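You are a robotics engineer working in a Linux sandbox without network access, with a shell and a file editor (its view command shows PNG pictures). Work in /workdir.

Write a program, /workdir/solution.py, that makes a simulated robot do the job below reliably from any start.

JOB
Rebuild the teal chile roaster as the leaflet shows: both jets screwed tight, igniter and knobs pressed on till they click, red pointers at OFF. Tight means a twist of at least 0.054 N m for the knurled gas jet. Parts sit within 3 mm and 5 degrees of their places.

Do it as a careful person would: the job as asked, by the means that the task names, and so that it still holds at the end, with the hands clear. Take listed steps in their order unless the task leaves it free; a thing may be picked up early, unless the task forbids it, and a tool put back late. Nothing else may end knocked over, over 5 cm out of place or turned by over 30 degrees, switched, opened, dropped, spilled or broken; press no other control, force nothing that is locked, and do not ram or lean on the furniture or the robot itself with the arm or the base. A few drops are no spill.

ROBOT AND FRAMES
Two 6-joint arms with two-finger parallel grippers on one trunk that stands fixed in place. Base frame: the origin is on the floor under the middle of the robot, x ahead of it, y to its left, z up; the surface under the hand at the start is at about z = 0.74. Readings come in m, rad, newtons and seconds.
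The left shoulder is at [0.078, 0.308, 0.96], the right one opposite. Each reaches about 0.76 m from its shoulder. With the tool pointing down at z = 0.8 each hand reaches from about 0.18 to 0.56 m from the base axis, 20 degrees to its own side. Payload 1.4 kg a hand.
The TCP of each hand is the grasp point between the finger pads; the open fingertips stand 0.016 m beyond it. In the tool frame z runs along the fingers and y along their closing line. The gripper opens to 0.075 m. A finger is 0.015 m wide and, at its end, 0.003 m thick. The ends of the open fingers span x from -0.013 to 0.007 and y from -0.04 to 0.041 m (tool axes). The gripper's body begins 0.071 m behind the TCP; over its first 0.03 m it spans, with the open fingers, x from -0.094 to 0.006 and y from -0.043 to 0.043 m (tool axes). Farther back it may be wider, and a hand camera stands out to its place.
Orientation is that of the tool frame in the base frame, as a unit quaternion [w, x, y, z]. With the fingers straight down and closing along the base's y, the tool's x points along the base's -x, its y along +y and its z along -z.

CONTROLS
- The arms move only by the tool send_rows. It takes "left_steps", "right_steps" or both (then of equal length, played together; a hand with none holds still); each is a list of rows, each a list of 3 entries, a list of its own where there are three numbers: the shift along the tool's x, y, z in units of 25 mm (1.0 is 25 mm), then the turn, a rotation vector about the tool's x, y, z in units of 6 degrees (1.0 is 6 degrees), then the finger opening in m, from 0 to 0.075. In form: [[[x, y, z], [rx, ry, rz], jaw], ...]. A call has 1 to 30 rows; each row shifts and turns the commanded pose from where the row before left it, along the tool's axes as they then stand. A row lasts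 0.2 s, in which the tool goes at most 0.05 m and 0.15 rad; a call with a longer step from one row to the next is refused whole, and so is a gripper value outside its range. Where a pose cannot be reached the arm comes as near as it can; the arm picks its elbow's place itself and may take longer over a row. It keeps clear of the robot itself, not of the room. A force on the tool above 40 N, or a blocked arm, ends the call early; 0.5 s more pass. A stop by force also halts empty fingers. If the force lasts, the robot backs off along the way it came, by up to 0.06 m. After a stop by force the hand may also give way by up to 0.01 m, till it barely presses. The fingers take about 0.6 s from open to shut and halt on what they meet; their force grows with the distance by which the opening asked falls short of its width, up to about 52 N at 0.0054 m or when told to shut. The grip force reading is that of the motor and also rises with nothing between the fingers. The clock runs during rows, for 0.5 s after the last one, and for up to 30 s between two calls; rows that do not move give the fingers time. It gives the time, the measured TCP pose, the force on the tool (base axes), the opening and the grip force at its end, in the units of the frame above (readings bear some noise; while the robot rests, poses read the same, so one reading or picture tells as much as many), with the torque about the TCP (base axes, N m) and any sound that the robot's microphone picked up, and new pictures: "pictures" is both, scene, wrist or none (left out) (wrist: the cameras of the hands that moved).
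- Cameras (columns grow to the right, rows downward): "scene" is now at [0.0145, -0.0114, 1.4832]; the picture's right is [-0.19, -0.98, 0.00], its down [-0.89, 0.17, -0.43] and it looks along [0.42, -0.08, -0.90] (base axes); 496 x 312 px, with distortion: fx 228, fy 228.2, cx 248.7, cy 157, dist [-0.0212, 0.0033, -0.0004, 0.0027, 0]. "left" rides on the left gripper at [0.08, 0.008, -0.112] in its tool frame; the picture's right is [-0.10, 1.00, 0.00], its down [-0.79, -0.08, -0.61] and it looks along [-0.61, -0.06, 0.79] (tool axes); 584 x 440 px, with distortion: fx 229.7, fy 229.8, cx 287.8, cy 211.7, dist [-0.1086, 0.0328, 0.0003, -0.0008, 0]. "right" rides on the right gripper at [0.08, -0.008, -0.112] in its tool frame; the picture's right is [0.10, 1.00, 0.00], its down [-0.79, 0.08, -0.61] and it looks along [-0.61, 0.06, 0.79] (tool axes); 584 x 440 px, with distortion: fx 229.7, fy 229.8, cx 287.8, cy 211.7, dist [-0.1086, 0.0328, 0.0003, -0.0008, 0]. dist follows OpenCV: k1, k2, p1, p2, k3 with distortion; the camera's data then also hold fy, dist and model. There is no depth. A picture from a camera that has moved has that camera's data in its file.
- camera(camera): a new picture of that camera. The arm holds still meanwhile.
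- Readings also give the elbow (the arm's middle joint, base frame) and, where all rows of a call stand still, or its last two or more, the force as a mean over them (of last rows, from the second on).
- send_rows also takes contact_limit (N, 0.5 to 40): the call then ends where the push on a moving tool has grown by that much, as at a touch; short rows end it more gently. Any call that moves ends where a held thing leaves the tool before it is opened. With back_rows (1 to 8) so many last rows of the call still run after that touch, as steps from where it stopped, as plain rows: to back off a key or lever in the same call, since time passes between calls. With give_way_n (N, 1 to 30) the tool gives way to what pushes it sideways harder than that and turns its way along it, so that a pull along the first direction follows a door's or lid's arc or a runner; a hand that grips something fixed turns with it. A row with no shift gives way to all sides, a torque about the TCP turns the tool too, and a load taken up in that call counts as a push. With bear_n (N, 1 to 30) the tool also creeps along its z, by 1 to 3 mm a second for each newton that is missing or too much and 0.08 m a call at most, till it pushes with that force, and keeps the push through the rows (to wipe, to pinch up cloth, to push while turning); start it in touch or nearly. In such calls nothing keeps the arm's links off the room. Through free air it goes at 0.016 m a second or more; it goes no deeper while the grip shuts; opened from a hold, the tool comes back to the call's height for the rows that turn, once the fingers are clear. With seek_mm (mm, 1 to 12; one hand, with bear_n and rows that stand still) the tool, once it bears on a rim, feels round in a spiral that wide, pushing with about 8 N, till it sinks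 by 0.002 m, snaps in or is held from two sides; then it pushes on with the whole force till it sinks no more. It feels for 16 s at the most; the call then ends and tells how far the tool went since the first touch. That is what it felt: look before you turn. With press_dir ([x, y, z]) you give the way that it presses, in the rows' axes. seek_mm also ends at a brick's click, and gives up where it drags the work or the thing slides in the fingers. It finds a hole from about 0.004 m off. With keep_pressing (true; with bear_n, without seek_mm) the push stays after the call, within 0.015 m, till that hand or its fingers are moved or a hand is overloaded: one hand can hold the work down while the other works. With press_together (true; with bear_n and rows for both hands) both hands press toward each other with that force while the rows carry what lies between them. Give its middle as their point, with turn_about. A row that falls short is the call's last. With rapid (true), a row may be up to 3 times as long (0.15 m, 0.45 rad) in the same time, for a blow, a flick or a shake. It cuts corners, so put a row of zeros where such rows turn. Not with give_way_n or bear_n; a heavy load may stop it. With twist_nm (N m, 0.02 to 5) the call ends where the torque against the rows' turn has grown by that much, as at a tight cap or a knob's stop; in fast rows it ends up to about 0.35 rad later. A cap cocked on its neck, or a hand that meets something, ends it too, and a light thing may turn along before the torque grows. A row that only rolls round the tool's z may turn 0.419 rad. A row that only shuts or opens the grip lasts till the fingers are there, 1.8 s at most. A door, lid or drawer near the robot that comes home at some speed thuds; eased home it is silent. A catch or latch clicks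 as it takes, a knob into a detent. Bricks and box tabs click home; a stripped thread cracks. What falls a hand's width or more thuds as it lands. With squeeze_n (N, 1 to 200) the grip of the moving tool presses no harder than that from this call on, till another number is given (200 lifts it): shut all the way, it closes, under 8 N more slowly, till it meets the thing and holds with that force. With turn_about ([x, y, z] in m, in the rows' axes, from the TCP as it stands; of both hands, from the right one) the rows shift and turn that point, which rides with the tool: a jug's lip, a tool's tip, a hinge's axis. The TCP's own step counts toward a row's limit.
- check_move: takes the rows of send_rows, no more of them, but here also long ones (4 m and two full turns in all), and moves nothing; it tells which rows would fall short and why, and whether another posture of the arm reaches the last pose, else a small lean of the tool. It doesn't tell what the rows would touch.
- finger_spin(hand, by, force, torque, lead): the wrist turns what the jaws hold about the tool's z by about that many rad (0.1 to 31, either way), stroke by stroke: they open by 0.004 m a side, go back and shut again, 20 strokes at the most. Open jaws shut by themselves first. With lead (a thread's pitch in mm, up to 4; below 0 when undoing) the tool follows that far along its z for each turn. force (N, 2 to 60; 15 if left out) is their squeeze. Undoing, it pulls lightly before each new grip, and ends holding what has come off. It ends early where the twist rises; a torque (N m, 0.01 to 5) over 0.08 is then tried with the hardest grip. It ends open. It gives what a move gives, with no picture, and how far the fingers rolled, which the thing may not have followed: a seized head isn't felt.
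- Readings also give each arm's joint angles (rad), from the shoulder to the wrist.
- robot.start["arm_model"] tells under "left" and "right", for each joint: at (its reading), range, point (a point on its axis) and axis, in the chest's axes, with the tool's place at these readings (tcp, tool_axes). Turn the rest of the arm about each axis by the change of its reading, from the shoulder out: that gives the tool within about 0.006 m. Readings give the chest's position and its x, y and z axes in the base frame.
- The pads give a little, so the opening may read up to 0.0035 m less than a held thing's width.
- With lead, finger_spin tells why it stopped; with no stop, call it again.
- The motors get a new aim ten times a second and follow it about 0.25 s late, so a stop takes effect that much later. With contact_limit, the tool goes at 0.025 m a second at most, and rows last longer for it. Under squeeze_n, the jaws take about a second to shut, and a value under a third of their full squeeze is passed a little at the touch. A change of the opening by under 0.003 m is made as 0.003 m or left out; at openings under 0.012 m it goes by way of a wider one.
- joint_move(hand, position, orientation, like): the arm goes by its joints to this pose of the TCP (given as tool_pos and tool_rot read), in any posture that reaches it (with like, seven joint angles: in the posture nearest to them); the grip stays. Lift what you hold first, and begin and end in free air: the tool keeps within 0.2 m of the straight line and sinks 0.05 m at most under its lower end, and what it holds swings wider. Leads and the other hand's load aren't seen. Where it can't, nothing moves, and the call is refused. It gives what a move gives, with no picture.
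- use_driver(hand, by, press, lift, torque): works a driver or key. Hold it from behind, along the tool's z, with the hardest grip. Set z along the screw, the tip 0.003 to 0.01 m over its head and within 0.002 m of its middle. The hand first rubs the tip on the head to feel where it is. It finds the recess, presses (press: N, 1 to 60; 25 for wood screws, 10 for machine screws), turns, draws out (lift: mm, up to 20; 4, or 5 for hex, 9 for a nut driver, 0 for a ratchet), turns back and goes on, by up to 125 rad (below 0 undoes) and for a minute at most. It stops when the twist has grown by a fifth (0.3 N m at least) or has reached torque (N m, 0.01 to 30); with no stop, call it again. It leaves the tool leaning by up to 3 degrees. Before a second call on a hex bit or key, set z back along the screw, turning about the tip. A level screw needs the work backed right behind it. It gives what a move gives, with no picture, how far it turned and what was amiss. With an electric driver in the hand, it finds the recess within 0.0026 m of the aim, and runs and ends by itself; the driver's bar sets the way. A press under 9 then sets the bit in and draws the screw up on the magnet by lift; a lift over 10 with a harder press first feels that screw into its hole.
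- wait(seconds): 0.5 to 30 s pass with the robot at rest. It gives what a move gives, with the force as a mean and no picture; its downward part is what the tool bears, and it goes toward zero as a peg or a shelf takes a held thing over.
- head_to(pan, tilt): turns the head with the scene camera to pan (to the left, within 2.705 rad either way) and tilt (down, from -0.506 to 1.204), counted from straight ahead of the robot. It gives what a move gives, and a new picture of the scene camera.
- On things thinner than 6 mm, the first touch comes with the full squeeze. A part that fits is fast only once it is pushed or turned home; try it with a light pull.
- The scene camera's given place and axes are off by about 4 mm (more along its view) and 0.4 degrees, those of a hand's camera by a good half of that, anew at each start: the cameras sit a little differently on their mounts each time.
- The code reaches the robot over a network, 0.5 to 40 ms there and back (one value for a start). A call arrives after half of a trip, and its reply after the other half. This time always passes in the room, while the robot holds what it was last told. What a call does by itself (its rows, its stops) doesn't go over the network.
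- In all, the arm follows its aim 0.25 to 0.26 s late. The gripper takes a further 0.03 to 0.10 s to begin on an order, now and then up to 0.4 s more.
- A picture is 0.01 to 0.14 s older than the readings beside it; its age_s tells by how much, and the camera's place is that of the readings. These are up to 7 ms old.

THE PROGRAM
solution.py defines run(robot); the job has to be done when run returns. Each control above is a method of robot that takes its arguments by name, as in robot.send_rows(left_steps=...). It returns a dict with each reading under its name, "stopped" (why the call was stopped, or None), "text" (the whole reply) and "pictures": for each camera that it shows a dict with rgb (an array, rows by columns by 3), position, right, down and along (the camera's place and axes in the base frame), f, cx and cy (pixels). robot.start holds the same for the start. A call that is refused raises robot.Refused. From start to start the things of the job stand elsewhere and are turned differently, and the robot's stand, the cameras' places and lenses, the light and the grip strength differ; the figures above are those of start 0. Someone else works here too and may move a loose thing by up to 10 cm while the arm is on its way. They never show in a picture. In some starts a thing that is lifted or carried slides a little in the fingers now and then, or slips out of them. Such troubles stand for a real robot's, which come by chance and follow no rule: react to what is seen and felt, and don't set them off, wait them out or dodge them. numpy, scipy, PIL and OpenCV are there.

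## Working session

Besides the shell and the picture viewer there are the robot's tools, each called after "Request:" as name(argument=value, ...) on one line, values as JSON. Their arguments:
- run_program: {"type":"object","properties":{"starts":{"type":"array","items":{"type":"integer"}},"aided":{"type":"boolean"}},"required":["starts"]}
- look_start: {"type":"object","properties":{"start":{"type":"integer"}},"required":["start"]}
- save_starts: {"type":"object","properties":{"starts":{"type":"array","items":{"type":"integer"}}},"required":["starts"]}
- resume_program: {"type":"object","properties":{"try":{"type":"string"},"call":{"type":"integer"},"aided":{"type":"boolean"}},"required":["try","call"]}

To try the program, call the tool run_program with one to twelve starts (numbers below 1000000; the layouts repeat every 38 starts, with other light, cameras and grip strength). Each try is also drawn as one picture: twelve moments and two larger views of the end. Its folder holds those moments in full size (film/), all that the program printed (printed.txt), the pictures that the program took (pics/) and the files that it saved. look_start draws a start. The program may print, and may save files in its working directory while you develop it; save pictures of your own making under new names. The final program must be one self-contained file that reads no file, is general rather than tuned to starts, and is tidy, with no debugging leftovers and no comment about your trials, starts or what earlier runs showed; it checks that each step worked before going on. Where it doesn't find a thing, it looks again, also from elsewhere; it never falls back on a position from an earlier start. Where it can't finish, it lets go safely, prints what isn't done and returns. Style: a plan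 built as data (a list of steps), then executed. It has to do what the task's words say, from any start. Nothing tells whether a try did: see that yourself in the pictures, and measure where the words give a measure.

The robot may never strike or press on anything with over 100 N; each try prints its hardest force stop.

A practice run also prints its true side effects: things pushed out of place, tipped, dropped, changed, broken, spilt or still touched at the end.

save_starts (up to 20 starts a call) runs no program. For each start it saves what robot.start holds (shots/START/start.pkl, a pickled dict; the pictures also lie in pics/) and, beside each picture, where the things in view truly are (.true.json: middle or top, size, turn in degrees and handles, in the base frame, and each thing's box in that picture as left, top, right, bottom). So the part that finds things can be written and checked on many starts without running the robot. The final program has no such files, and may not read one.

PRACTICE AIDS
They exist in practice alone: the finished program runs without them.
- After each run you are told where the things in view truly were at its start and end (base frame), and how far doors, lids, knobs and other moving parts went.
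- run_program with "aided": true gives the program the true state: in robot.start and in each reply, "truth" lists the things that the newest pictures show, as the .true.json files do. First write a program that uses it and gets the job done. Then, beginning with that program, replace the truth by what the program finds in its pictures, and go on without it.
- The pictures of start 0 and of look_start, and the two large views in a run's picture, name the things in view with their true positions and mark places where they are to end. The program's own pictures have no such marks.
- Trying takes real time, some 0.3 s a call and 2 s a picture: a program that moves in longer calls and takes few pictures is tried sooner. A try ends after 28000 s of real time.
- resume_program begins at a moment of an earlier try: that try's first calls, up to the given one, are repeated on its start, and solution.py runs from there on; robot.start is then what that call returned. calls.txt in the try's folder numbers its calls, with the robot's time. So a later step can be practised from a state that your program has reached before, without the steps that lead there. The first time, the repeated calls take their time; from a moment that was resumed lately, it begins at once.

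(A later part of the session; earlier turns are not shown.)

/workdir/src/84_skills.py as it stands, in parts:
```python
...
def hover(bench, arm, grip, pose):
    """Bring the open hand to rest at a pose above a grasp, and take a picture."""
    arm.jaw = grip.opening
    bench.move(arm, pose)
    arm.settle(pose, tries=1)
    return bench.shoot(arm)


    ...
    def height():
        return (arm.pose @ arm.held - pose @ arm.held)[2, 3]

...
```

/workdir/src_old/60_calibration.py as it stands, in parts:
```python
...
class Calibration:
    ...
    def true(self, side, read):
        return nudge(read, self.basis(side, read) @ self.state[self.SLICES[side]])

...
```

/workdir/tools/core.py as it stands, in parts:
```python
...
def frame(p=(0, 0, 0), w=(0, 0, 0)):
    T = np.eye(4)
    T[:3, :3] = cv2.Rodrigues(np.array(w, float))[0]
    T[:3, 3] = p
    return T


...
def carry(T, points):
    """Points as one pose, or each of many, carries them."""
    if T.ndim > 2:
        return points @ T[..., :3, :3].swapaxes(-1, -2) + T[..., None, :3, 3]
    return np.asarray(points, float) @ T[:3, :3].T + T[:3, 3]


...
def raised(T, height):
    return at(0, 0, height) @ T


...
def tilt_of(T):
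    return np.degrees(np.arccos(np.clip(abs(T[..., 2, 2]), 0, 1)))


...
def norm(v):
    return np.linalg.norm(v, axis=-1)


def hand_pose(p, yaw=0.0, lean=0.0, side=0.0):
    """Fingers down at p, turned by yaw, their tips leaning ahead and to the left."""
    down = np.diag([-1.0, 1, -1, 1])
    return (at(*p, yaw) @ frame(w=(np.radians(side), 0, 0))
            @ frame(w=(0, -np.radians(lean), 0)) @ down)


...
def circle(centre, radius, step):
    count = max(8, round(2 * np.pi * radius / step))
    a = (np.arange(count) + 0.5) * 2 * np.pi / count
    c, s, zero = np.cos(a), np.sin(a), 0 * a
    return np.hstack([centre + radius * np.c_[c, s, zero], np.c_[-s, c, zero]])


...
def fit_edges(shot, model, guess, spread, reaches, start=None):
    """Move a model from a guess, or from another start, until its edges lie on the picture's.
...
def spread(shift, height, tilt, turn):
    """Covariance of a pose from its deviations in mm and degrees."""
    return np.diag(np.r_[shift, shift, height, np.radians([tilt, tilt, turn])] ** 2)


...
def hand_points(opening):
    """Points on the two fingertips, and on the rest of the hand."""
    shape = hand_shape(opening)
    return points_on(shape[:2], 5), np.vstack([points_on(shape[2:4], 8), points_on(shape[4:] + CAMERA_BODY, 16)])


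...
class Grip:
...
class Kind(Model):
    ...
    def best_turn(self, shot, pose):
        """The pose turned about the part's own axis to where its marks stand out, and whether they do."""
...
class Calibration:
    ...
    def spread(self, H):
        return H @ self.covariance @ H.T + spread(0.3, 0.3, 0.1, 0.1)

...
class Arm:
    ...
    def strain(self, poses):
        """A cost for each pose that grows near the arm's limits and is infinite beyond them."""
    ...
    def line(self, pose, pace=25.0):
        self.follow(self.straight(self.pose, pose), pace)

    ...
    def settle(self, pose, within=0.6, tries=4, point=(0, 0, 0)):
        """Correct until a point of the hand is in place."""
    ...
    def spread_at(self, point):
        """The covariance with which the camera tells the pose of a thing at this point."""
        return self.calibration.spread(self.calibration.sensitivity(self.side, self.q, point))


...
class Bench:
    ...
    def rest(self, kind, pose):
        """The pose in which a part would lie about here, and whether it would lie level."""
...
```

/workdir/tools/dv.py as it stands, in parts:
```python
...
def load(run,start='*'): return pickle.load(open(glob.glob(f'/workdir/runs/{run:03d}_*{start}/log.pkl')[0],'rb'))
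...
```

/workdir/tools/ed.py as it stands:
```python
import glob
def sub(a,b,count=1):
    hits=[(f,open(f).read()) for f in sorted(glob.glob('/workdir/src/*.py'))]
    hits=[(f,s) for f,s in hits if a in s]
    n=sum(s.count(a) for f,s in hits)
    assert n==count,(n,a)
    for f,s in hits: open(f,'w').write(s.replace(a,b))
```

```bash
cd /workdir; for s in 8 19 0 5 22 23; do echo "## $s"; grep -E "lifted|risen|leg|back|TROUBLE|GIVEN|\*\*|route" runs/045_start$s/log.txt | sed -n '/route/,$p' | cut -c1-190; done
```

```text
## 8
#91 t151 route 152.95464072326087 right
#102 t174 lifted (673.0 -338.7 795.5 | yaw -85.9 tilt 26.4) w19.3 [(7, [0.673, -0.25, 0.773])] [-0.17, -0.01, 0.02]
#104 t177 risen (600.3 -340.6 992.9 | yaw -86.0 tilt 24.5) w19.2 [(19, [0.612, -0.257, 0.956])] [-0.29, -0.05, 0.03]
#106 t179 leg1 (514.7 -162.7 1011.4 | yaw -85.1 tilt 24.2) w19.2 [(21, [0.514, -0.083, 0.964])] [-0.16, 0.07, 0.0]
#108 t181 leg2 (372.4 -69.1 1010.1 | yaw -78.5 tilt 26.9) w19.2 [(18, [0.373, 0.012, 0.975])] [-0.14, 0.09, 0.07]
#110 t183 leg1 (517.8 -163.6 1023.4 | yaw -81.9 tilt 25.6) w19.2 [(19, [0.521, -0.082, 0.986])] [-0.2, -0.06, -0.06]
#112 t185 leg0 (605.1 -339.4 1000.8 | yaw -85.3 tilt 24.4) w19.2 [(16, [0.63, -0.258, 0.999])] [-0.26, 0.16, -0.03]
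#114 t189 back (679.8 -334.1 806.4 | yaw -83.7 tilt 29.0) w19.3 [(10, [0.683, -0.25, 0.78])] [0.03, -0.11, -0.05]
#122 t201 route 288.28990249162837 right
#125 t211 TROUBLE the roasting screen is not where it was
#184 t362 TROUBLE no roasting screen is to be found
#184 t362 GIVEN UP no roasting screen is to be found
## 19
#92 t152 route 117.60206681945226 right
#95 t162 TROUBLE the roasting screen is not where it was
#106 t182 route 95.1683661552058 right
#118 t206 lifted (652.7 -400.2 783.0 | yaw -132.4 tilt 28.6) w19.4 [(4, [0.658, -0.308, 0.768])] [-0.23, -0.03, 0.04]
#120 t208 risen (597.1 -395.8 1005.4 | yaw -131.2 tilt 28.0) w19.4 [(5, [0.603, -0.304, 0.99])] [-0.27, -0.07, 0.05]
#122 t210 leg1 (515.7 -190.9 1009.1 | yaw -125.4 tilt 26.3) w19.4 [(6, [0.512, -0.101, 0.995])] [-0.23, 0.04, 0.06]
#124 t212 leg2 (371.8 -69.3 1008.0 | yaw -120.8 tilt 28.1) w19.4 [(5, [0.36, 0.018, 0.991])] [-0.17, -0.04, 0.08]
#126 t215 leg1 (512.4 -189.8 1011.4 | yaw -125.9 tilt 26.6) w19.4 [(6, [0.509, -0.099, 0.997])] [-0.24, -0.09, -0.04]
#128 t217 leg0 (593.2 -392.3 1014.6 | yaw -129.5 tilt 28.2) w19.4 [(5, [0.6, -0.3, 1.0])] [-0.28, 0.08, -0.11]
#130 t220 back (655.1 -395.6 786.0 | yaw -130.3 tilt 28.6) w19.4 [(5, [0.661, -0.303, 0.771])] [-0.23, 0.06, 0.04]
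#138 t232 route 112.5427923549289 right
#150 t257 lifted (659.2 -394.8 784.4 | yaw -135.8 tilt 27.9) w19.4 [(4, [0.666, -0.304, 0.769])] [-0.23, -0.08, 0.02]
#152 t259 risen (602.2 -392.8 1005.9 | yaw -134.5 tilt 27.3) w19.4 [(5, [0.61, -0.301, 0.991])] [-0.21, -0.05, 0.01]
#154 t261 leg1 (518.9 -189.0 1010.7 | yaw -129.4 tilt 26.0) w19.4 [(5, [0.517, -0.099, 0.996])] [-0.22, 0.07, 0.1]
#156 t263 leg2 (372.3 -67.7 1009.2 | yaw -120.2 tilt 27.9) w19.4 [(4, [0.36, 0.02, 0.994])] [-0.19, -0.05, 0.07]
#158 t265 leg1 (515.7 -188.7 1014.6 | yaw -127.6 tilt 26.8) w19.4 [(5, [0.513, -0.098, 1.0])] [-0.21, -0.09, -0.06]
#160 t268 leg0 (599.3 -390.4 1011.9 | yaw -133.7 tilt 27.6) w19.4 [(5, [0.608, -0.299, 0.997])] [-0.26, -0.04, -0.08]
#162 t271 back (660.9 -392.4 789.6 | yaw -133.9 tilt 27.9) w19.4 [(5, [0.669, -0.3, 0.774])] [-0.2, 0.08, -0.03]
#170 t283 route 124.11795523347175 right
#180 t303 lifted (667.9 -389.3 791.0 | yaw -136.7 tilt 29.0) w19.4 [(5, [0.679, -0.3, 0.77])] [-0.22, 0.1, 0.09]
#182 t306 risen (611.9 -389.4 1006.3 | yaw -136.1 tilt 28.8) w19.2 [(8, [0.627, -0.3, 0.983])] [-0.22, -0.05, 0.04]
#184 t308 leg1 (525.1 -183.4 1013.9 | yaw -126.8 tilt 27.0) w19.2 [(12, [0.53, -0.096, 0.986])] [-0.18, 0.05, 0.06]
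#186 t310 leg2 (370.9 -69.3 1012.7 | yaw -118.8 tilt 28.0) w19.2 [(11, [0.366, 0.017, 0.984])] [-0.25, 0.04, 0.04]
#188 t312 leg1 (521.9 -180.8 1021.8 | yaw -125.9 tilt 27.6) w19.2 [(12, [0.527, -0.092, 0.994])] [-0.2, -0.11, -0.1]
#190 t315 leg0 (610.4 -389.3 1015.8 | yaw -134.6 tilt 29.4) w19.2 [(12, [0.628, -0.299, 0.987])] [-0.22, -0.08, -0.03]
#192 t318 back (674.7 -386.2 808.9 | yaw -132.7 tilt 30.4) w19.2 [(10, [0.691, -0.299, 0.782])] [0.06, 0.04, 0.12]
#206 t343 route 146.52855510394969 right
#219 t371 lifted (675.8 -387.2 786.0 | yaw 85.2 tilt 27.0) w19.2 [(1, [0.687, -0.297, 0.773])] [-0.12, 0.09, -0.03]
#221 t374 risen (615.7 -374.7 1002.4 | yaw 85.4 tilt 26.6) w19.2 [(1, [0.628, -0.284, 0.991])] [-0.22, 0.12, -0.06]
#223 t376 leg1 (529.5 -178.2 1028.7 | yaw 91.9 tilt 25.5) w19.4 [(2, [0.527, -0.089, 1.017])] [-0.25, 0.15, 0.14]
#225 t378 leg2 (369.5 -75.1 1008.2 | yaw 100.5 tilt 26.1) w19.4 [(5, [0.355, 0.011, 0.99])] [-0.24, 0.0, 0.07]
#227 t380 leg1 (530.5 -177.2 1031.6 | yaw 92.8 tilt 25.9) w19.4 [(5, [0.529, -0.086, 1.015])] [-0.26, -0.02, -0.06]
#229 t382 leg0 (615.3 -375.0 1005.4 | yaw 85.4 tilt 26.7) w19.4 [(4, [0.628, -0.284, 0.991])] [-0.38, -0.05, -0.01]
#231 t386 back (674.8 -387.2 788.3 | yaw 85.3 tilt 26.8) w19.4 [(4, [0.688, -0.297, 0.773])] [-0.26, -0.05, 0.02]
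## 0
#115 t215 route 112.57492564276527 right
#127 t243 lifted (670.7 -446.9 771.3 | yaw -125.6 tilt 25.8) w19.2 [(4, [0.665, -0.364, 0.763])] [-0.29, -0.14, 0.01]
#129 t245 risen (603.6 -435.2 986.5 | yaw -120.5 tilt 21.6) w19.2 [(14, [0.604, -0.356, 0.967])] [-0.21, -0.05, 0.01]
#131 t248 leg1 (491.3 -245.0 1010.4 | yaw -140.3 tilt 18.8) w19.2 [(18, [0.497, -0.167, 0.988])] [-0.19, 0.01, 0.1]
#133 t250 leg2 (327.0 -175.7 1008.9 | yaw -146.5 tilt 25.2) w19.2 [(16, [0.34, -0.1, 0.981])] [-0.18, 0.05, 0.04]
#135 t252 leg1 (489.7 -243.1 1014.7 | yaw -137.3 tilt 19.7) w19.2 [(17, [0.496, -0.164, 0.993])] [-0.24, 0.0, -0.06]
#137 t254 leg0 (602.4 -436.7 995.4 | yaw -120.4 tilt 22.4) w19.2 [(14, [0.604, -0.357, 0.976])] [-0.23, -0.02, -0.03]
#139 t258 back (678.2 -445.7 780.9 | yaw -117.1 tilt 26.6) w19.2 [(5, [0.677, -0.366, 0.769])] [0.16, -0.15, -0.04]
#150 t276 route 116.77571663406381 right
#162 t300 lifted (672.8 -454.3 782.8 | yaw -134.6 tilt 28.7) w18.9 [(1, [0.673, -0.368, 0.772])] [-0.26, -0.07, -0.02]
#164 t302 risen (617.3 -448.0 1005.8 | yaw -131.6 tilt 28.7) w18.9 [(1, [0.62, -0.361, 0.994])] [-0.24, -0.01, -0.07]
#166 t304 leg1 (506.7 -248.2 1023.3 | yaw -133.4 tilt 24.0) w18.9 [(5, [0.513, -0.162, 1.016])] [-0.19, 0.05, 0.04]
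#168 t306 leg2 (336.1 -166.9 1015.0 | yaw -132.9 tilt 27.1) w18.9 [(2, [0.346, -0.081, 1.005])] [-0.18, 0.12, 0.15]
#170 t308 leg1 (504.6 -246.4 1025.1 | yaw -131.2 tilt 24.4) w18.9 [(4, [0.51, -0.159, 1.018])] [-0.24, 0.01, -0.06]
#172 t310 leg0 (617.7 -449.1 1013.1 | yaw -131.6 tilt 29.1) w18.9 [(2, [0.622, -0.362, 0.999])] [-0.24, 0.02, -0.05]
#174 t314 back (675.8 -454.9 783.4 | yaw -133.8 tilt 28.6) w18.9 [(2, [0.678, -0.368, 0.772])] [-0.24, 0.03, 0.01]
#185 t333 route 133.64945553169667 right
#197 t356 lifted (677.8 -452.9 786.8 | yaw -133.6 tilt 28.9) w19.2 [(0, [0.678, -0.365, 0.775])] [-0.2, 0.0, -0.04]
#199 t358 risen (620.4 -448.1 1008.6 | yaw -131.1 tilt 28.9) w19.2 [(0, [0.624, -0.361, 0.998])] [-0.24, -0.04, 0.01]
#201 t360 leg1 (510.3 -242.1 1025.1 | yaw -131.4 tilt 24.2) w19.2 [(5, [0.516, -0.157, 1.018])] [-0.21, 0.04, 0.04]
#203 t363 leg2 (336.2 -165.7 1018.9 | yaw -134.3 tilt 26.9) w19.2 [(2, [0.345, -0.08, 1.009])] [-0.2, 0.07, 0.04]
#205 t365 leg1 (508.4 -242.7 1027.0 | yaw -130.4 tilt 24.9) w19.2 [(4, [0.514, -0.156, 1.021])] [-0.24, -0.08, -0.08]
#207 t367 leg0 (618.8 -444.2 1018.4 | yaw -131.6 tilt 29.7) w19.2 [(0, [0.623, -0.358, 1.006])] [-0.32, -0.07, -0.07]
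#209 t370 back (683.8 -452.0 792.5 | yaw -132.7 tilt 29.2) w19.2 [(0, [0.686, -0.367, 0.782])] [-0.26, -0.05, 0.01]
#220 t388 route 140.7522106570465 right
#229 t408 TROUBLE something is in the fingers' way
#237 t420 route 176.22229717670294 right
#248 t442 lifted (683.3 -458.6 783.9 | yaw -130.6 tilt 28.0) w19.2 [(1, [0.681, -0.367, 0.771])] [-0.26, -0.12, -0.03]
#250 t444 risen (623.6 -451.8 1010.0 | yaw -128.7 tilt 28.3) w19.2 [(2, [0.624, -0.36, 0.996])] [-0.25, -0.08, 0.01]
#252 t447 leg1 (512.0 -244.7 1025.5 | yaw -131.4 tilt 23.6) w19.2 [(5, [0.517, -0.156, 1.016])] [-0.23, 0.03, 0.05]
#254 t449 leg2 (333.9 -168.2 1012.2 | yaw -133.3 tilt 26.6) w19.2 [(2, [0.344, -0.079, 1.0])] [-0.25, 0.12, 0.03]
#256 t451 leg1 (510.2 -242.2 1029.1 | yaw -127.8 tilt 24.1) w19.2 [(4, [0.515, -0.151, 1.02])] [-0.33, 0.06, -0.11]
#258 t454 leg0 (620.8 -450.2 1019.5 | yaw -128.4 tilt 29.0) w19.2 [(2, [0.623, -0.359, 1.004])] [-0.27, -0.11, -0.08]
#260 t457 back (686.4 -458.8 786.4 | yaw -130.0 tilt 27.8) w19.2 [(2, [0.686, -0.369, 0.773])] [-0.22, 0.0, -0.03]
## 5
#86 t135 route 113.29184667671599 right
#94 t155    ** send_rows stopped in row 8 (right hand): the force on the tool passed its limit at 40 N (the readings are from after the stop); the commanded pose is now the measured one
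#94 t155 TROUBLE the right arm stopped: stopped in row 8 (right hand): the force on the tool passed its limit at 40 N (the readings are from after the stop); the commanded pose is now the me
#105 t175 route 119.23829812479882 right
#117 t197 lifted (686.4 -401.5 783.0 | yaw -116.9 tilt 28.2) w19.0 [(2, [0.67, -0.318, 0.767])] [-0.21, -0.06, 0.05]
#119 t199 risen (631.9 -398.5 1000.1 | yaw -114.0 tilt 27.3) w19.0 [(3, [0.618, -0.313, 0.985])] [-0.27, -0.1, -0.01]
#121 t202 leg1 (509.6 -204.8 1008.7 | yaw -124.5 tilt 21.9) w19.0 [(7, [0.509, -0.119, 0.995])] [-0.22, -0.1, 0.09]
#123 t204 leg2 (338.9 -118.7 1012.7 | yaw -133.5 tilt 27.8) w19.0 [(3, [0.352, -0.035, 0.994])] [-0.18, 0.06, -0.01]
#125 t206 leg1 (507.4 -202.9 1012.4 | yaw -123.6 tilt 22.4) w19.0 [(7, [0.508, -0.116, 0.997])] [-0.26, -0.02, -0.04]
#127 t208 leg0 (628.8 -398.2 1007.6 | yaw -113.1 tilt 27.5) w19.0 [(4, [0.616, -0.313, 0.991])] [-0.26, -0.08, -0.07]
#129 t212 back (685.9 -401.9 785.9 | yaw -114.9 tilt 28.3) w19.0 [(4, [0.674, -0.317, 0.768])] [-0.22, 0.06, -0.03]
#143 t234 route 168.02025434441168 right
#155 t258 lifted (697.9 -403.5 785.9 | yaw -117.0 tilt 28.7) w19.2 [(2, [0.68, -0.315, 0.77])] [-0.21, -0.02, -0.03]
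#157 t260 risen (640.8 -400.5 1004.1 | yaw -114.1 tilt 28.1) w19.4 [(2, [0.624, -0.31, 0.992])] [-0.16, -0.13, -0.03]
#159 t262 leg1 (519.7 -202.1 1014.0 | yaw -123.9 tilt 22.5) w19.4 [(7, [0.518, -0.112, 1.003])] [-0.15, 0.11, 0.01]
#161 t264 leg2 (341.0 -116.7 1016.2 | yaw -133.3 tilt 28.3) w19.4 [(2, [0.352, -0.027, 1.001])] [-0.11, 0.05, -0.03]
#163 t267 leg1 (515.9 -201.1 1017.8 | yaw -124.1 tilt 22.7) w19.4 [(7, [0.514, -0.109, 1.006])] [-0.24, -0.03, -0.07]
#165 t269 leg0 (639.5 -402.1 1018.1 | yaw -114.2 tilt 29.2) w19.4 [(2, [0.623, -0.312, 1.004])] [-0.26, 0.04, -0.04]
#167 t272 back (698.9 -404.4 792.0 | yaw -115.2 tilt 29.1) w19.4 [(2, [0.682, -0.316, 0.777])] [-0.2, 0.02, 0.0]
#181 t295 route 309.6666548311047 right
#193 t317 lifted (700.3 -398.1 773.8 | yaw -105.6 tilt 35.8) w19.0 [(4, [0.681, -0.315, 0.763])] [-0.2, -0.22, -0.01]
#195 t320 risen (644.8 -394.5 977.6 | yaw -100.5 tilt 30.5) w19.0 [(9, [0.626, -0.311, 0.97])] [-0.22, -0.09, -0.06]
#197 t322 leg1 (509.1 -199.3 986.5 | yaw -123.9 tilt 24.3) w19.0 [(14, [0.506, -0.115, 0.978])] [-0.21, 0.04, 0.04]
#199 t324 leg2 (333.3 -123.9 1003.7 | yaw -136.3 tilt 34.8) w19.0 [(5, [0.344, -0.041, 0.987])] [-0.15, 0.01, 0.05]
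#201 t326 leg1 (504.3 -199.1 992.2 | yaw -124.9 tilt 24.6) w19.0 [(14, [0.502, -0.113, 0.982])] [-0.3, 0.03, -0.04]
#203 t328 leg0 (643.6 -393.9 986.5 | yaw -101.3 tilt 31.0) w19.0 [(8, [0.626, -0.31, 0.977])] [-0.26, 0.06, -0.1]
#205 t332 back (697.1 -396.7 772.9 | yaw -101.8 tilt 34.7) w19.0 [(4, [0.68, -0.314, 0.763])] [-0.11, -0.11, -0.01]
#209 t339    ** send_rows stopped in row 1 (right hand): the force on the tool passed its limit at 40 N (the readings are from after the stop); the commanded pose is now the measured one
#209 t339 TROUBLE the right arm stopped: stopped in row 1 (right hand): the force on the tool passed its limit at 40 N (the readings are from after the stop); the commanded pose is now the m
#214 t345 route 323.1693469129821 right
#222 t362 TROUBLE something is in the fingers' way
#222 t362 GIVEN UP something is in the fingers' way
## 22
#88 t125 route 112.6836820740732 right
#99 t146 lifted (678.5 -438.6 787.4 | yaw -130.9 tilt 29.4) w19.1 [(4, [0.68, -0.355, 0.766])] [-0.11, -0.06, 0.02]
#101 t148 risen (623.1 -430.7 999.5 | yaw -127.7 tilt 28.3) w19.1 [(13, [0.632, -0.351, 0.967])] [-0.19, -0.01, -0.04]
#103 t151 leg1 (500.5 -244.7 1013.1 | yaw -134.0 tilt 23.6) w19.1 [(15, [0.514, -0.166, 0.983])] [-0.18, 0.09, 0.05]
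#105 t153 leg2 (331.0 -176.1 1009.1 | yaw -140.4 tilt 27.7) w19.1 [(14, [0.353, -0.099, 0.976])] [-0.14, 0.08, 0.01]
#107 t155 leg1 (498.5 -243.3 1017.1 | yaw -132.7 tilt 24.2) w19.1 [(15, [0.513, -0.163, 0.987])] [-0.2, -0.14, -0.1]
#109 t157 leg0 (621.6 -430.9 1008.2 | yaw -128.6 tilt 29.1) w19.1 [(14, [0.632, -0.352, 0.975])] [-0.23, 0.01, -0.1]
#111 t160 back (690.2 -437.3 803.9 | yaw -124.7 tilt 31.8) w18.8 [(9, [0.698, -0.356, 0.778])] [0.11, -0.05, 0.02]
#122 t178 route 145.76248090102024 right
#132 t197 lifted (677.4 -444.4 784.8 | yaw -137.1 tilt 28.3) w19.4 [(4, [0.685, -0.353, 0.766])] [-0.16, -0.03, 0.0]
#134 t199 risen (619.5 -437.1 1004.4 | yaw -136.2 tilt 28.1) w19.4 [(7, [0.632, -0.348, 0.981])] [-0.27, -0.02, -0.01]
#136 t201 leg1 (502.8 -244.3 1018.0 | yaw -139.3 tilt 24.1) w19.4 [(9, [0.517, -0.156, 0.999])] [-0.17, 0.05, 0.04]
#138 t204 leg2 (333.8 -174.2 1008.9 | yaw -140.3 tilt 27.6) w19.4 [(7, [0.352, -0.086, 0.987])] [-0.2, 0.03, -0.04]
#140 t206 leg1 (502.4 -243.5 1024.0 | yaw -136.5 tilt 24.9) w19.4 [(9, [0.517, -0.153, 1.005])] [-0.26, 0.07, -0.14]
#142 t208 leg0 (617.2 -436.6 1010.8 | yaw -133.8 tilt 28.6) w19.4 [(7, [0.631, -0.347, 0.989])] [-0.23, -0.04, -0.07]
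#144 t211 back (684.9 -443.3 792.9 | yaw -133.9 tilt 28.9) w19.4 [(7, [0.695, -0.354, 0.772])] [-0.09, -0.03, 0.03]
#155 t229 route 165.74247854449044 right
#165 t246 lifted (684.8 -443.6 792.2 | yaw -99.3 tilt 27.3) w19.1 [(4, [0.699, -0.353, 0.771])] [-0.25, -0.04, 0.0]
#167 t249 risen (619.6 -435.8 1008.7 | yaw -97.2 tilt 27.4) w19.1 [(4, [0.638, -0.344, 0.986])] [-0.28, -0.01, -0.02]
#169 t251 leg1 (507.0 -243.0 1032.3 | yaw -97.3 tilt 24.0) w19.1 [(7, [0.524, -0.153, 1.013])] [-0.22, 0.06, 0.03]
#171 t253 leg2 (335.9 -175.3 1014.1 | yaw -96.9 tilt 26.2) w19.1 [(5, [0.354, -0.084, 0.995])] [-0.29, 0.12, 0.06]
#173 t255 leg1 (508.6 -242.0 1038.5 | yaw -94.2 tilt 24.9) w19.1 [(6, [0.525, -0.151, 1.021])] [-0.22, -0.08, -0.05]
#175 t258 leg0 (617.1 -434.4 1016.3 | yaw -98.9 tilt 28.1) w19.1 [(5, [0.636, -0.343, 0.994])] [-0.24, 0.01, -0.16]
#177 t261 back (690.9 -444.2 804.4 | yaw -99.8 tilt 28.2) w19.1 [(5, [0.706, -0.354, 0.784])] [-0.17, 0.02, 0.06]
#188 t277 route 319.52863760340637 right
#199 t297 lifted (695.5 -434.1 776.4 | yaw -97.0 tilt 35.6) w19.1 [(1, [0.705, -0.352, 0.76])] [-0.16, -0.17, 0.03]
#201 t300 risen (634.2 -424.2 982.9 | yaw -93.8 tilt 31.1) w18.8 [(23, [0.664, -0.357, 0.934])] [-0.21, -0.05, -0.02]
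#203 t302 leg1 (498.9 -235.0 1007.6 | yaw -100.1 tilt 27.3) w18.8 [(26, [0.527, -0.17, 0.958])] [-0.16, 0.15, 0.09]
#205 t304 leg2 (325.0 -180.9 997.1 | yaw -105.6 tilt 32.2) w18.8 [(26, [0.357, -0.117, 0.947])] [-0.22, 0.12, 0.04]
#207 t306 leg1 (498.9 -233.3 1012.1 | yaw -99.1 tilt 28.3) w18.8 [(25, [0.527, -0.167, 0.963])] [-0.14, 0.0, -0.02]
#209 t308 leg0 (634.0 -423.0 992.2 | yaw -93.0 tilt 31.5) w18.8 [(23, [0.663, -0.358, 0.944])] [-0.16, -0.05, 0.07]
#211 t312 back (688.3 -433.3 774.0 | yaw -93.4 tilt 33.5) w18.8 [(2, [0.702, -0.354, 0.76])] [0.01, 0.39, 0.03]
#215 t319    ** send_rows stopped in row 1 (right hand): the force on the tool passed its limit at 40 N (the readings are from after the stop); the commanded pose is now the measured one
#215 t319 TROUBLE the right arm stopped: stopped in row 1 (right hand): the force on the tool passed its limit at 40 N (the readings are from after the stop); the commanded pose is now the m
#220 t325 route 329.9305751587348 right
#232 t347 lifted (699.8 -446.6 772.9 | yaw -124.0 tilt 35.6) w19.1 [(4, [0.7, -0.361, 0.763])] [-0.24, -0.12, -0.01]
#234 t349 risen (647.3 -437.1 977.4 | yaw -122.6 tilt 30.9) w19.1 [(6, [0.651, -0.351, 0.965])] [-0.24, -0.12, -0.04]
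#236 t352 leg1 (508.4 -237.2 1000.7 | yaw -133.0 tilt 26.5) w19.1 [(10, [0.52, -0.152, 0.986])] [-0.2, 0.07, 0.0]
#238 t354 leg2 (327.1 -179.5 1004.4 | yaw -136.9 tilt 33.6) w19.1 [(5, [0.345, -0.096, 0.984])] [-0.3, 0.1, 0.06]
#240 t356 leg1 (506.8 -235.7 1004.8 | yaw -131.0 tilt 27.2) w19.1 [(9, [0.52, -0.15, 0.989])] [-0.19, 0.03, -0.09]
#242 t358 leg0 (646.9 -434.7 991.0 | yaw -119.9 tilt 31.9) w19.1 [(5, [0.654, -0.349, 0.974])] [-0.23, 0.07, -0.03]
#244 t362 back (700.4 -441.0 771.2 | yaw -118.2 tilt 34.8) w19.1 [(0, [0.706, -0.355, 0.758])] [0.01, -0.17, 0.15]
## 23
#91 t140 route 163.7816043749301 right
#102 t163 lifted (674.8 -486.3 782.6 | yaw -131.2 tilt 28.1) w19.2 [(4, [0.674, -0.4, 0.767])] [-0.3, 0.02, -0.04]
#104 t165 risen (616.2 -474.2 1006.8 | yaw -130.5 tilt 27.5) w19.2 [(6, [0.617, -0.387, 0.989])] [-0.23, 0.07, -0.03]
#106 t168 leg1 (500.0 -283.3 1043.2 | yaw -131.2 tilt 25.2) w19.2 [(7, [0.5, -0.198, 1.026])] [-0.23, 0.09, 0.06]
#108 t170 leg2 (321.5 -224.7 1010.8 | yaw -129.9 tilt 27.6) w19.2 [(6, [0.321, -0.14, 0.991])] [-0.21, 0.06, 0.08]
#110 t172 leg1 (497.2 -283.8 1047.2 | yaw -127.9 tilt 26.2) w19.2 [(6, [0.497, -0.197, 1.031])] [-0.26, -0.03, -0.06]
#112 t174 leg0 (612.6 -473.7 1017.2 | yaw -130.3 tilt 28.2) w19.2 [(5, [0.614, -0.388, 1.0])] [-0.22, -0.07, -0.07]
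#114 t178 back (676.4 -486.5 790.7 | yaw -130.2 tilt 28.6) w19.2 [(5, [0.677, -0.401, 0.774])] [-0.28, 0.04, -0.04]
#125 t195 route 284.5393849964072 right
#138 t225 lifted (686.5 -483.5 780.2 | yaw -10.0 tilt 39.0) w19.2 [(4, [0.686, -0.398, 0.767])] [-0.2, -0.01, 0.06]
#140 t227 risen (623.4 -466.6 1002.3 | yaw -10.0 tilt 38.8) w19.2 [(7, [0.628, -0.383, 0.984])] [-0.27, 0.02, 0.03]
#142 t231 leg1 (517.1 -161.4 994.2 | yaw 74.7 tilt 18.3) w19.2 [(19, [0.427, -0.165, 0.996])] [-0.04, -0.29, -0.09]
#144 t234 leg2 (304.9 2.7 1006.7 | yaw 173.7 tilt 38.9) w19.2 [(8, [0.301, -0.082, 0.985])] [0.17, -0.03, -0.03]
#146 t238 leg1 (514.9 -157.8 996.1 | yaw 78.8 tilt 18.6) w19.2 [(19, [0.425, -0.163, 0.996])] [0.02, -0.26, -0.02]
#148 t242 leg0 (621.0 -461.3 1009.6 | yaw -9.5 tilt 38.5) w19.2 [(9, [0.626, -0.378, 0.989])] [-0.23, 0.1, -0.01]
#150 t246 back (694.8 -482.1 788.5 | yaw -4.7 tilt 39.1) w19.2 [(6, [0.697, -0.398, 0.772])] [-0.11, 0.02, 0.09]
#158 t258 route 349.76480284889874 right
#168 t286 TROUBLE something is in the fingers' way
#176 t298 route 389.3967236856214 right
#183 t315    ** send_rows stopped in row 5 (right hand): the force on the tool passed its limit at 40 N (the readings are from after the stop); the commanded pose is now the measured one
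#183 t315 TROUBLE the right arm stopped: stopped in row 5 (right hand): the force on the tool passed its limit at 40 N (the readings are from after the stop); the commanded pose is now the m
#183 t315 GIVEN UP the right arm stopped: stopped in row 5 (right hand): the force on the tool passed its limit at 40 N (the readings are from after the stop); the commanded pose is now the 
```

```bash
cd /workdir; grep -E "stock roasting" runs/044_start8/log.txt | awk -F'#' '{split($2,a," "); if (a[1]>887) print}' | cut -c1-200 | head -20; grep -E "stock roasting|again roasting" runs/045_start8/log.txt | cut -c1-200 | head -20; python - <<'E'
import json,glob
for f in sorted(glob.glob('/workdir/shots/0/pics/*.true.json'))[:3]:
    for t in json.load(open(f)):
        if 'screen' in t['name']: print(t)
E
```

```text
#909 t1685 stock roasting screen (518.6 -224.2 762.4 | yaw -131.9 tilt 0.5) s0.46 n483 1.02 | err [  1.8  -4.8 -12.9] tilt 10 dyaw 0.1
#931 t1726 stock roasting screen (518.8 -219.0 762.0 | yaw -0.3 tilt 0.8) s0.37 n421 0.86 | err [ 61.1  27.  -12.6] tilt 10 dyaw -48.3
#939 t1745 stock roasting screen (518.6 -218.8 762.5 | yaw -131.3 tilt 0.1) s0.40 n253 1.03 | err [  2.1   0.5 -12.5] tilt 10 dyaw 0.7
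#971 t1809 stock roasting screen (518.2 -222.5 763.1 | yaw -131.8 tilt 0.0) s0.40 n488 1.02 | err [  1.6  -2.9 -11.9] tilt 10 dyaw 0.2
#993 t1849 stock roasting screen (519.2 -218.4 762.1 | yaw 0.2 tilt 0.7) s0.36 n436 0.87 | err [ 61.5  27.8 -12.6] tilt 10 dyaw -47.8
#1001 t1869 stock roasting screen (518.4 -218.7 762.5 | yaw -131.6 tilt 0.3) s0.41 n254 1.05 | err [  1.7   0.7 -12.7] tilt 10 dyaw 0.4
#91 t151 stock roasting screen (674.4 -217.4 740.7 | yaw -90.2 tilt 0.5) s0.75 n446 1.66 | err [ 2.2 -2.8  1. ] tilt 0 dyaw -0.2
#94 t160 again roasting screen (676.4 -217.4 746.2 | yaw -90.5 tilt 0.8) s0.67 n197 | err [ 4.3 -3.1  5.8] tilt 0 dyaw -0.5
#122 t201 stock roasting screen (691.3 -204.1 742.3 | yaw -93.8 tilt 0.6) s0.69 n415 1.79 | err [ 4.9 11.3  1.9] tilt 0 dyaw 0.2
#125 t211 again roasting screen (692.7 -211.6 737.5 | yaw -92.0 tilt 0.3) s0.39 n277 | err [ 7.6  4.  -2.5] tilt 0 dyaw 2.0
#130 t218 stock roasting screen (690.2 -219.1 739.9 | yaw -0.8 tilt 0.1) s0.60 n469 1.33 | err [41.7 31.4  0. ] tilt 0 dyaw -86.8
#133 t224 stock roasting screen (689.3 -220.8 739.4 | yaw -0.4 tilt 0.3) s0.60 n438 1.33 | err [40.8 30.  -0.6] tilt 0 dyaw -86.4
#141 t254 stock roasting screen (688.1 -219.9 739.1 | yaw -94.3 tilt 0.8) s0.68 n290 1.51 | err [ 1.3 -4.1 -0.6] tilt 0 dyaw -0.3Traceback (most recent call last):
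  File "<stdin>", line 4, in <module>
TypeError: string indices must be integers, not 'str'
```

View /workdir/runs/044_start8/film/11_1909s.png

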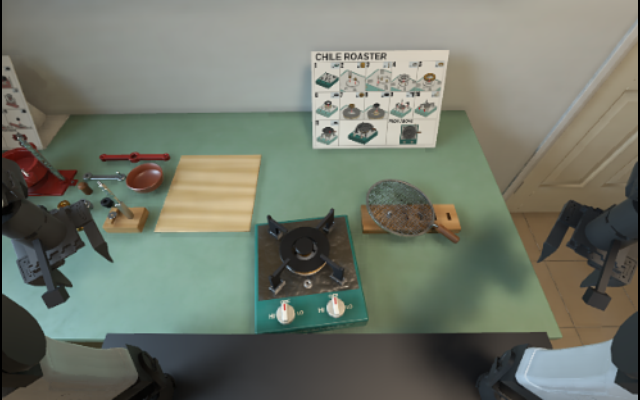

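```bash
cd /workdir/tools; python - <<'E'
from ed import sub
sub('''def pinch(point, yaw, lean=0.0):''','''def drawn_back(T, height):
    """A hand's pose, or each of many, raised in the plane of its finger pads."""
    way = (0, 0, 1) - T[..., 2:3, 1] * T[..., :3, 1]
    out = T.copy()
    out[..., :3, 3] += height * way / np.maximum(way[..., 2:], 0.3)
    return out


def pivoted(held, angle):
    """The pose of a part in the tool frame, after it has turned between the pads."""
    return PADS @ frame(w=(0, np.radians(angle), 0)) @ inv(PADS) @ held


def pinch(point, yaw, lean=0.0):''')
sub('''    [Grip(np.array([hand_pose((123, 0, 26), yaw, lean, side) for yaw in (0, 180)
                    for lean in range(-10, 31, 10) for side in range(-45, 46, 9)]), 19.0, 44)],''',
'''    [Grip(np.array([hand_pose((123, 0, 26), yaw, lean, side) @ at(0, 0, -abs(side) / 11) for yaw in (0, 180)
                    for lean in range(-10, 31, 10) for side in range(-45, 46, 9)]), 19.0, 35)],''')
sub('''        """Points on the hand and its load, in the tool frame."""
        load = [carry(self.held, self.load.kind.surface)] if self.load else []
        return np.vstack([*hand_points(round(self.width)), *load])''',
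'''        """Points on the hand and its load, in the tool frame. The load may turn between the pads."""
        load = [carry(pivoted(self.held, angle), self.load.kind.surface) for angle in (-25, 0, 25) if self.load]
        return np.vstack([*hand_points(round(self.width)), *load])''')
sub("arm.strain(raised(poses, 25)), 100)","arm.strain(drawn_back(poses, 25)), 100)")
sub("arm.settle(raised(grasp, height), 1.5, 2, PADS[:3, 3])","arm.settle(drawn_back(grasp, height), 1.5, 2, PADS[:3, 3])")
sub('''    if norm((grasp - arm.pose)[:2, 3]) > 2:
''','''    if norm((drawn_back(grasp, height) - arm.pose)[:2, 3]) > 2:
''')
sub('''    arm.load = None
    arm.line(raised(arm.pose, height))''','''    arm.load = None
    arm.line(drawn_back(arm.pose, height))''')
sub("hover(bench, arm, grip, raised(planned, height))","hover(bench, arm, grip, drawn_back(planned, height))")
sub('''        arm.line(raised(arm.pose, 30))
''','''        arm.line((raised if arm.load else drawn_back)(arm.pose, 30))
''')
# free fit
sub('''        def fit(pose, reaches):
            pose, level = self.rest(kind, pose)
            doubt = spread(6, 0.5, 0.5, 8) if level else spread(6, 3, 8, 8)
            return fit_edges(shot, kind, pose, doubt + arm.spread_at(pose[:3, 3]), reaches)

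        return fit(kind.best_turn(shot, fit(pose, (9, 6, 4, 3, 2)).pose)[0], (3, 2, 2))
''','''        def fit(pose, reaches, aslant):
            pose, level = (pose, False) if aslant else self.rest(kind, pose)
            doubt = spread(6, 0.5, 0.5, 8) if level else spread(6, 5, 8, 8)
            return fit_edges(shot, kind, pose, doubt + arm.spread_at(pose[:3, 3]), reaches)

        def turned_fit(pose, aslant):
            return fit(kind.best_turn(shot, fit(pose, (9, 6, 4, 3, 2), aslant).pose)[0], (3, 2, 2), aslant)

        first = turned_fit(pose, False)
        if 0.25 < first.score < 0.6 and (second := turned_fit(first.pose, True)).score > first.score + 0.15:
            return second
        return first
''')
sub('''            if abs(high - placed[2, 3]) < 5 and ground.height(circle(placed[:3, 3], 4, 3)).min() > high - 1:
''','''            borne = ground.height(circle(placed[:3, 3], 4, 3)).min() > high - 1
            if borne and abs(high - placed[2, 3]) < 5 and tilt_of(placed) < kind.lean + 2:
''')
sub("enough=1.6","enough=1.42")
E
grep -n "def fit_load" -A45 /workdir/src/84_skills.py | head -120; python - <<'E'
import json,glob
for f in sorted(glob.glob('/workdir/shots/0/pics/*.true.json'))[:1]:
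    d=json.load(open(f)); print(d.keys() if isinstance(d,dict) else 0)
    for t in (d['things'] if 'things' in d else list(d.values())[0]):
        if 'screen' in t['name'] or 'support' in t['name']: print(t)
E
```

```text
117:def fit_load(arm, shot, doubt, reaches, enough):
118-    guess, kind = arm.pose @ arm.held, arm.load.kind
119-    fit = best_nearby(lambda start: fit_edges(shot, kind, guess, doubt, reaches, start), guess)
120-    note("load " + kind.name, shot, kind, fit, twist(inv(arm.pose) @ fit.pose, arm.held))
121-    if fit.score > enough:
122-        arm.held = inv(arm.pose) @ fit.pose
123-
124-
125-def watch_load(bench, arm, distance, *fitting):
126-    """Fit an arm's load to a picture that the other hand takes from the side, if it can."""
127-    watcher, load = bench.other(arm), arm.pose @ arm.held
128-    face = load[:3, 1] if arm.load.kind is SUPPORT else np.array([0, 1, 0])
129-    face = face * np.sign(face @ (0.3, np.sign(SHOULDER[arm.side][1]), 0))
130-    with suppress(Unseen):
131-        shot = bench.look(watcher, load[:3, 3], distance, face + (0.2, 0, -0.9))
132-        if shot.landmarks:
133-            fit_load(arm, shot, *fitting)
134-    bench.park(watcher)
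135-
136-
137-def measure_load(bench, arm):
138-    """Fit the part in the hand. Its own camera sees a support edge on, and little of the screen."""
139-    shot, kind = bench.shoot(arm), arm.load.kind
140-    if not arm.hold.fits(arm.width):
141-        raise Trouble(f"the {kind.name} is no longer in the hand")
142-    if kind is SUPPORT:
143-        watch_load(bench, arm, 240, slack(arm, (3, 0.1, 3), (0.1, 3, 0.1)), (6, 4, 3, 2, 2), 0.5)
144-    else:
145-        fit_load(arm, shot, slack(arm, (2, 0.7, 1.2), (1.5, 3, 2)), (9, 6, 4, 3, 2, 2), 0.4)
146-    if kind is SCREEN and (arm.pose @ arm.held - arm.pose)[1, 3] * np.sign(SHOULDER[arm.side][1]) < -50:
147-        watch_load(bench, arm, 270, spread(4, 6, 4, 2), (12, 9, 6, 4, 3, 2, 2), 0.4)
148-    return shot
149-
150-
151-def take_aim(bench, arm, pose, aside):
152-    """Bring the load to a pose and take a picture. Measure the load so far to the side of there."""
153-    spot = min((pose @ at(0, y, 0) for y in (aside, -aside)), key=arm.strain)
154-    if norm((spot - arm.pose)[:3, 3]) > 12:
155-        bench.move(arm, spot)
156-    arm.settle(spot, tries=1)
157-    shot = measure_load(bench, arm)
158-    if aside:
159-        arm.settle(pose, tries=1)
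160-        return bench.shoot(arm)
161-    return shot
162-
dict_keys(['time_s', 'things'])
{'name': 'pan support', 'centre': [0.514, -0.335, 0.784], 'size': [0.062, 0.008, 0.077], 'yaw': -180.0, 'tilt': 0, 'foot_top_z': [0.746, 0.823]}
{'name': 'pan support', 'centre': [0.514, -0.375, 0.784], 'size': [0.062, 0.008, 0.077], 'yaw': -180.0, 'tilt': 0, 'foot_top_z': [0.746, 0.823]}
{'name': 'pan support', 'centre': [0.514, -0.415, 0.784], 'size': [0.062, 0.008, 0.077], 'yaw': -180.0, 'tilt': 0, 'foot_top_z': [0.746, 0.823]}
{'name': 'pan support', 'centre': [0.514, -0.455, 0.784], 'size': [0.062, 0.008, 0.077], 'yaw': -180.0, 'tilt': 0, 'foot_top_z': [0.746, 0.823]}
{'name': 'roasting screen', 'centre': [0.67, -0.362, 0.758], 'size': [0.272, 0.2, 0.036], 'yaw': -88.0, 'tilt': 0, 'foot_top_z': [0.74, 0.776], 'handles': [[0.673, -0.461, 0.766]], 'box': [-18, 257, 80, 299]}
```

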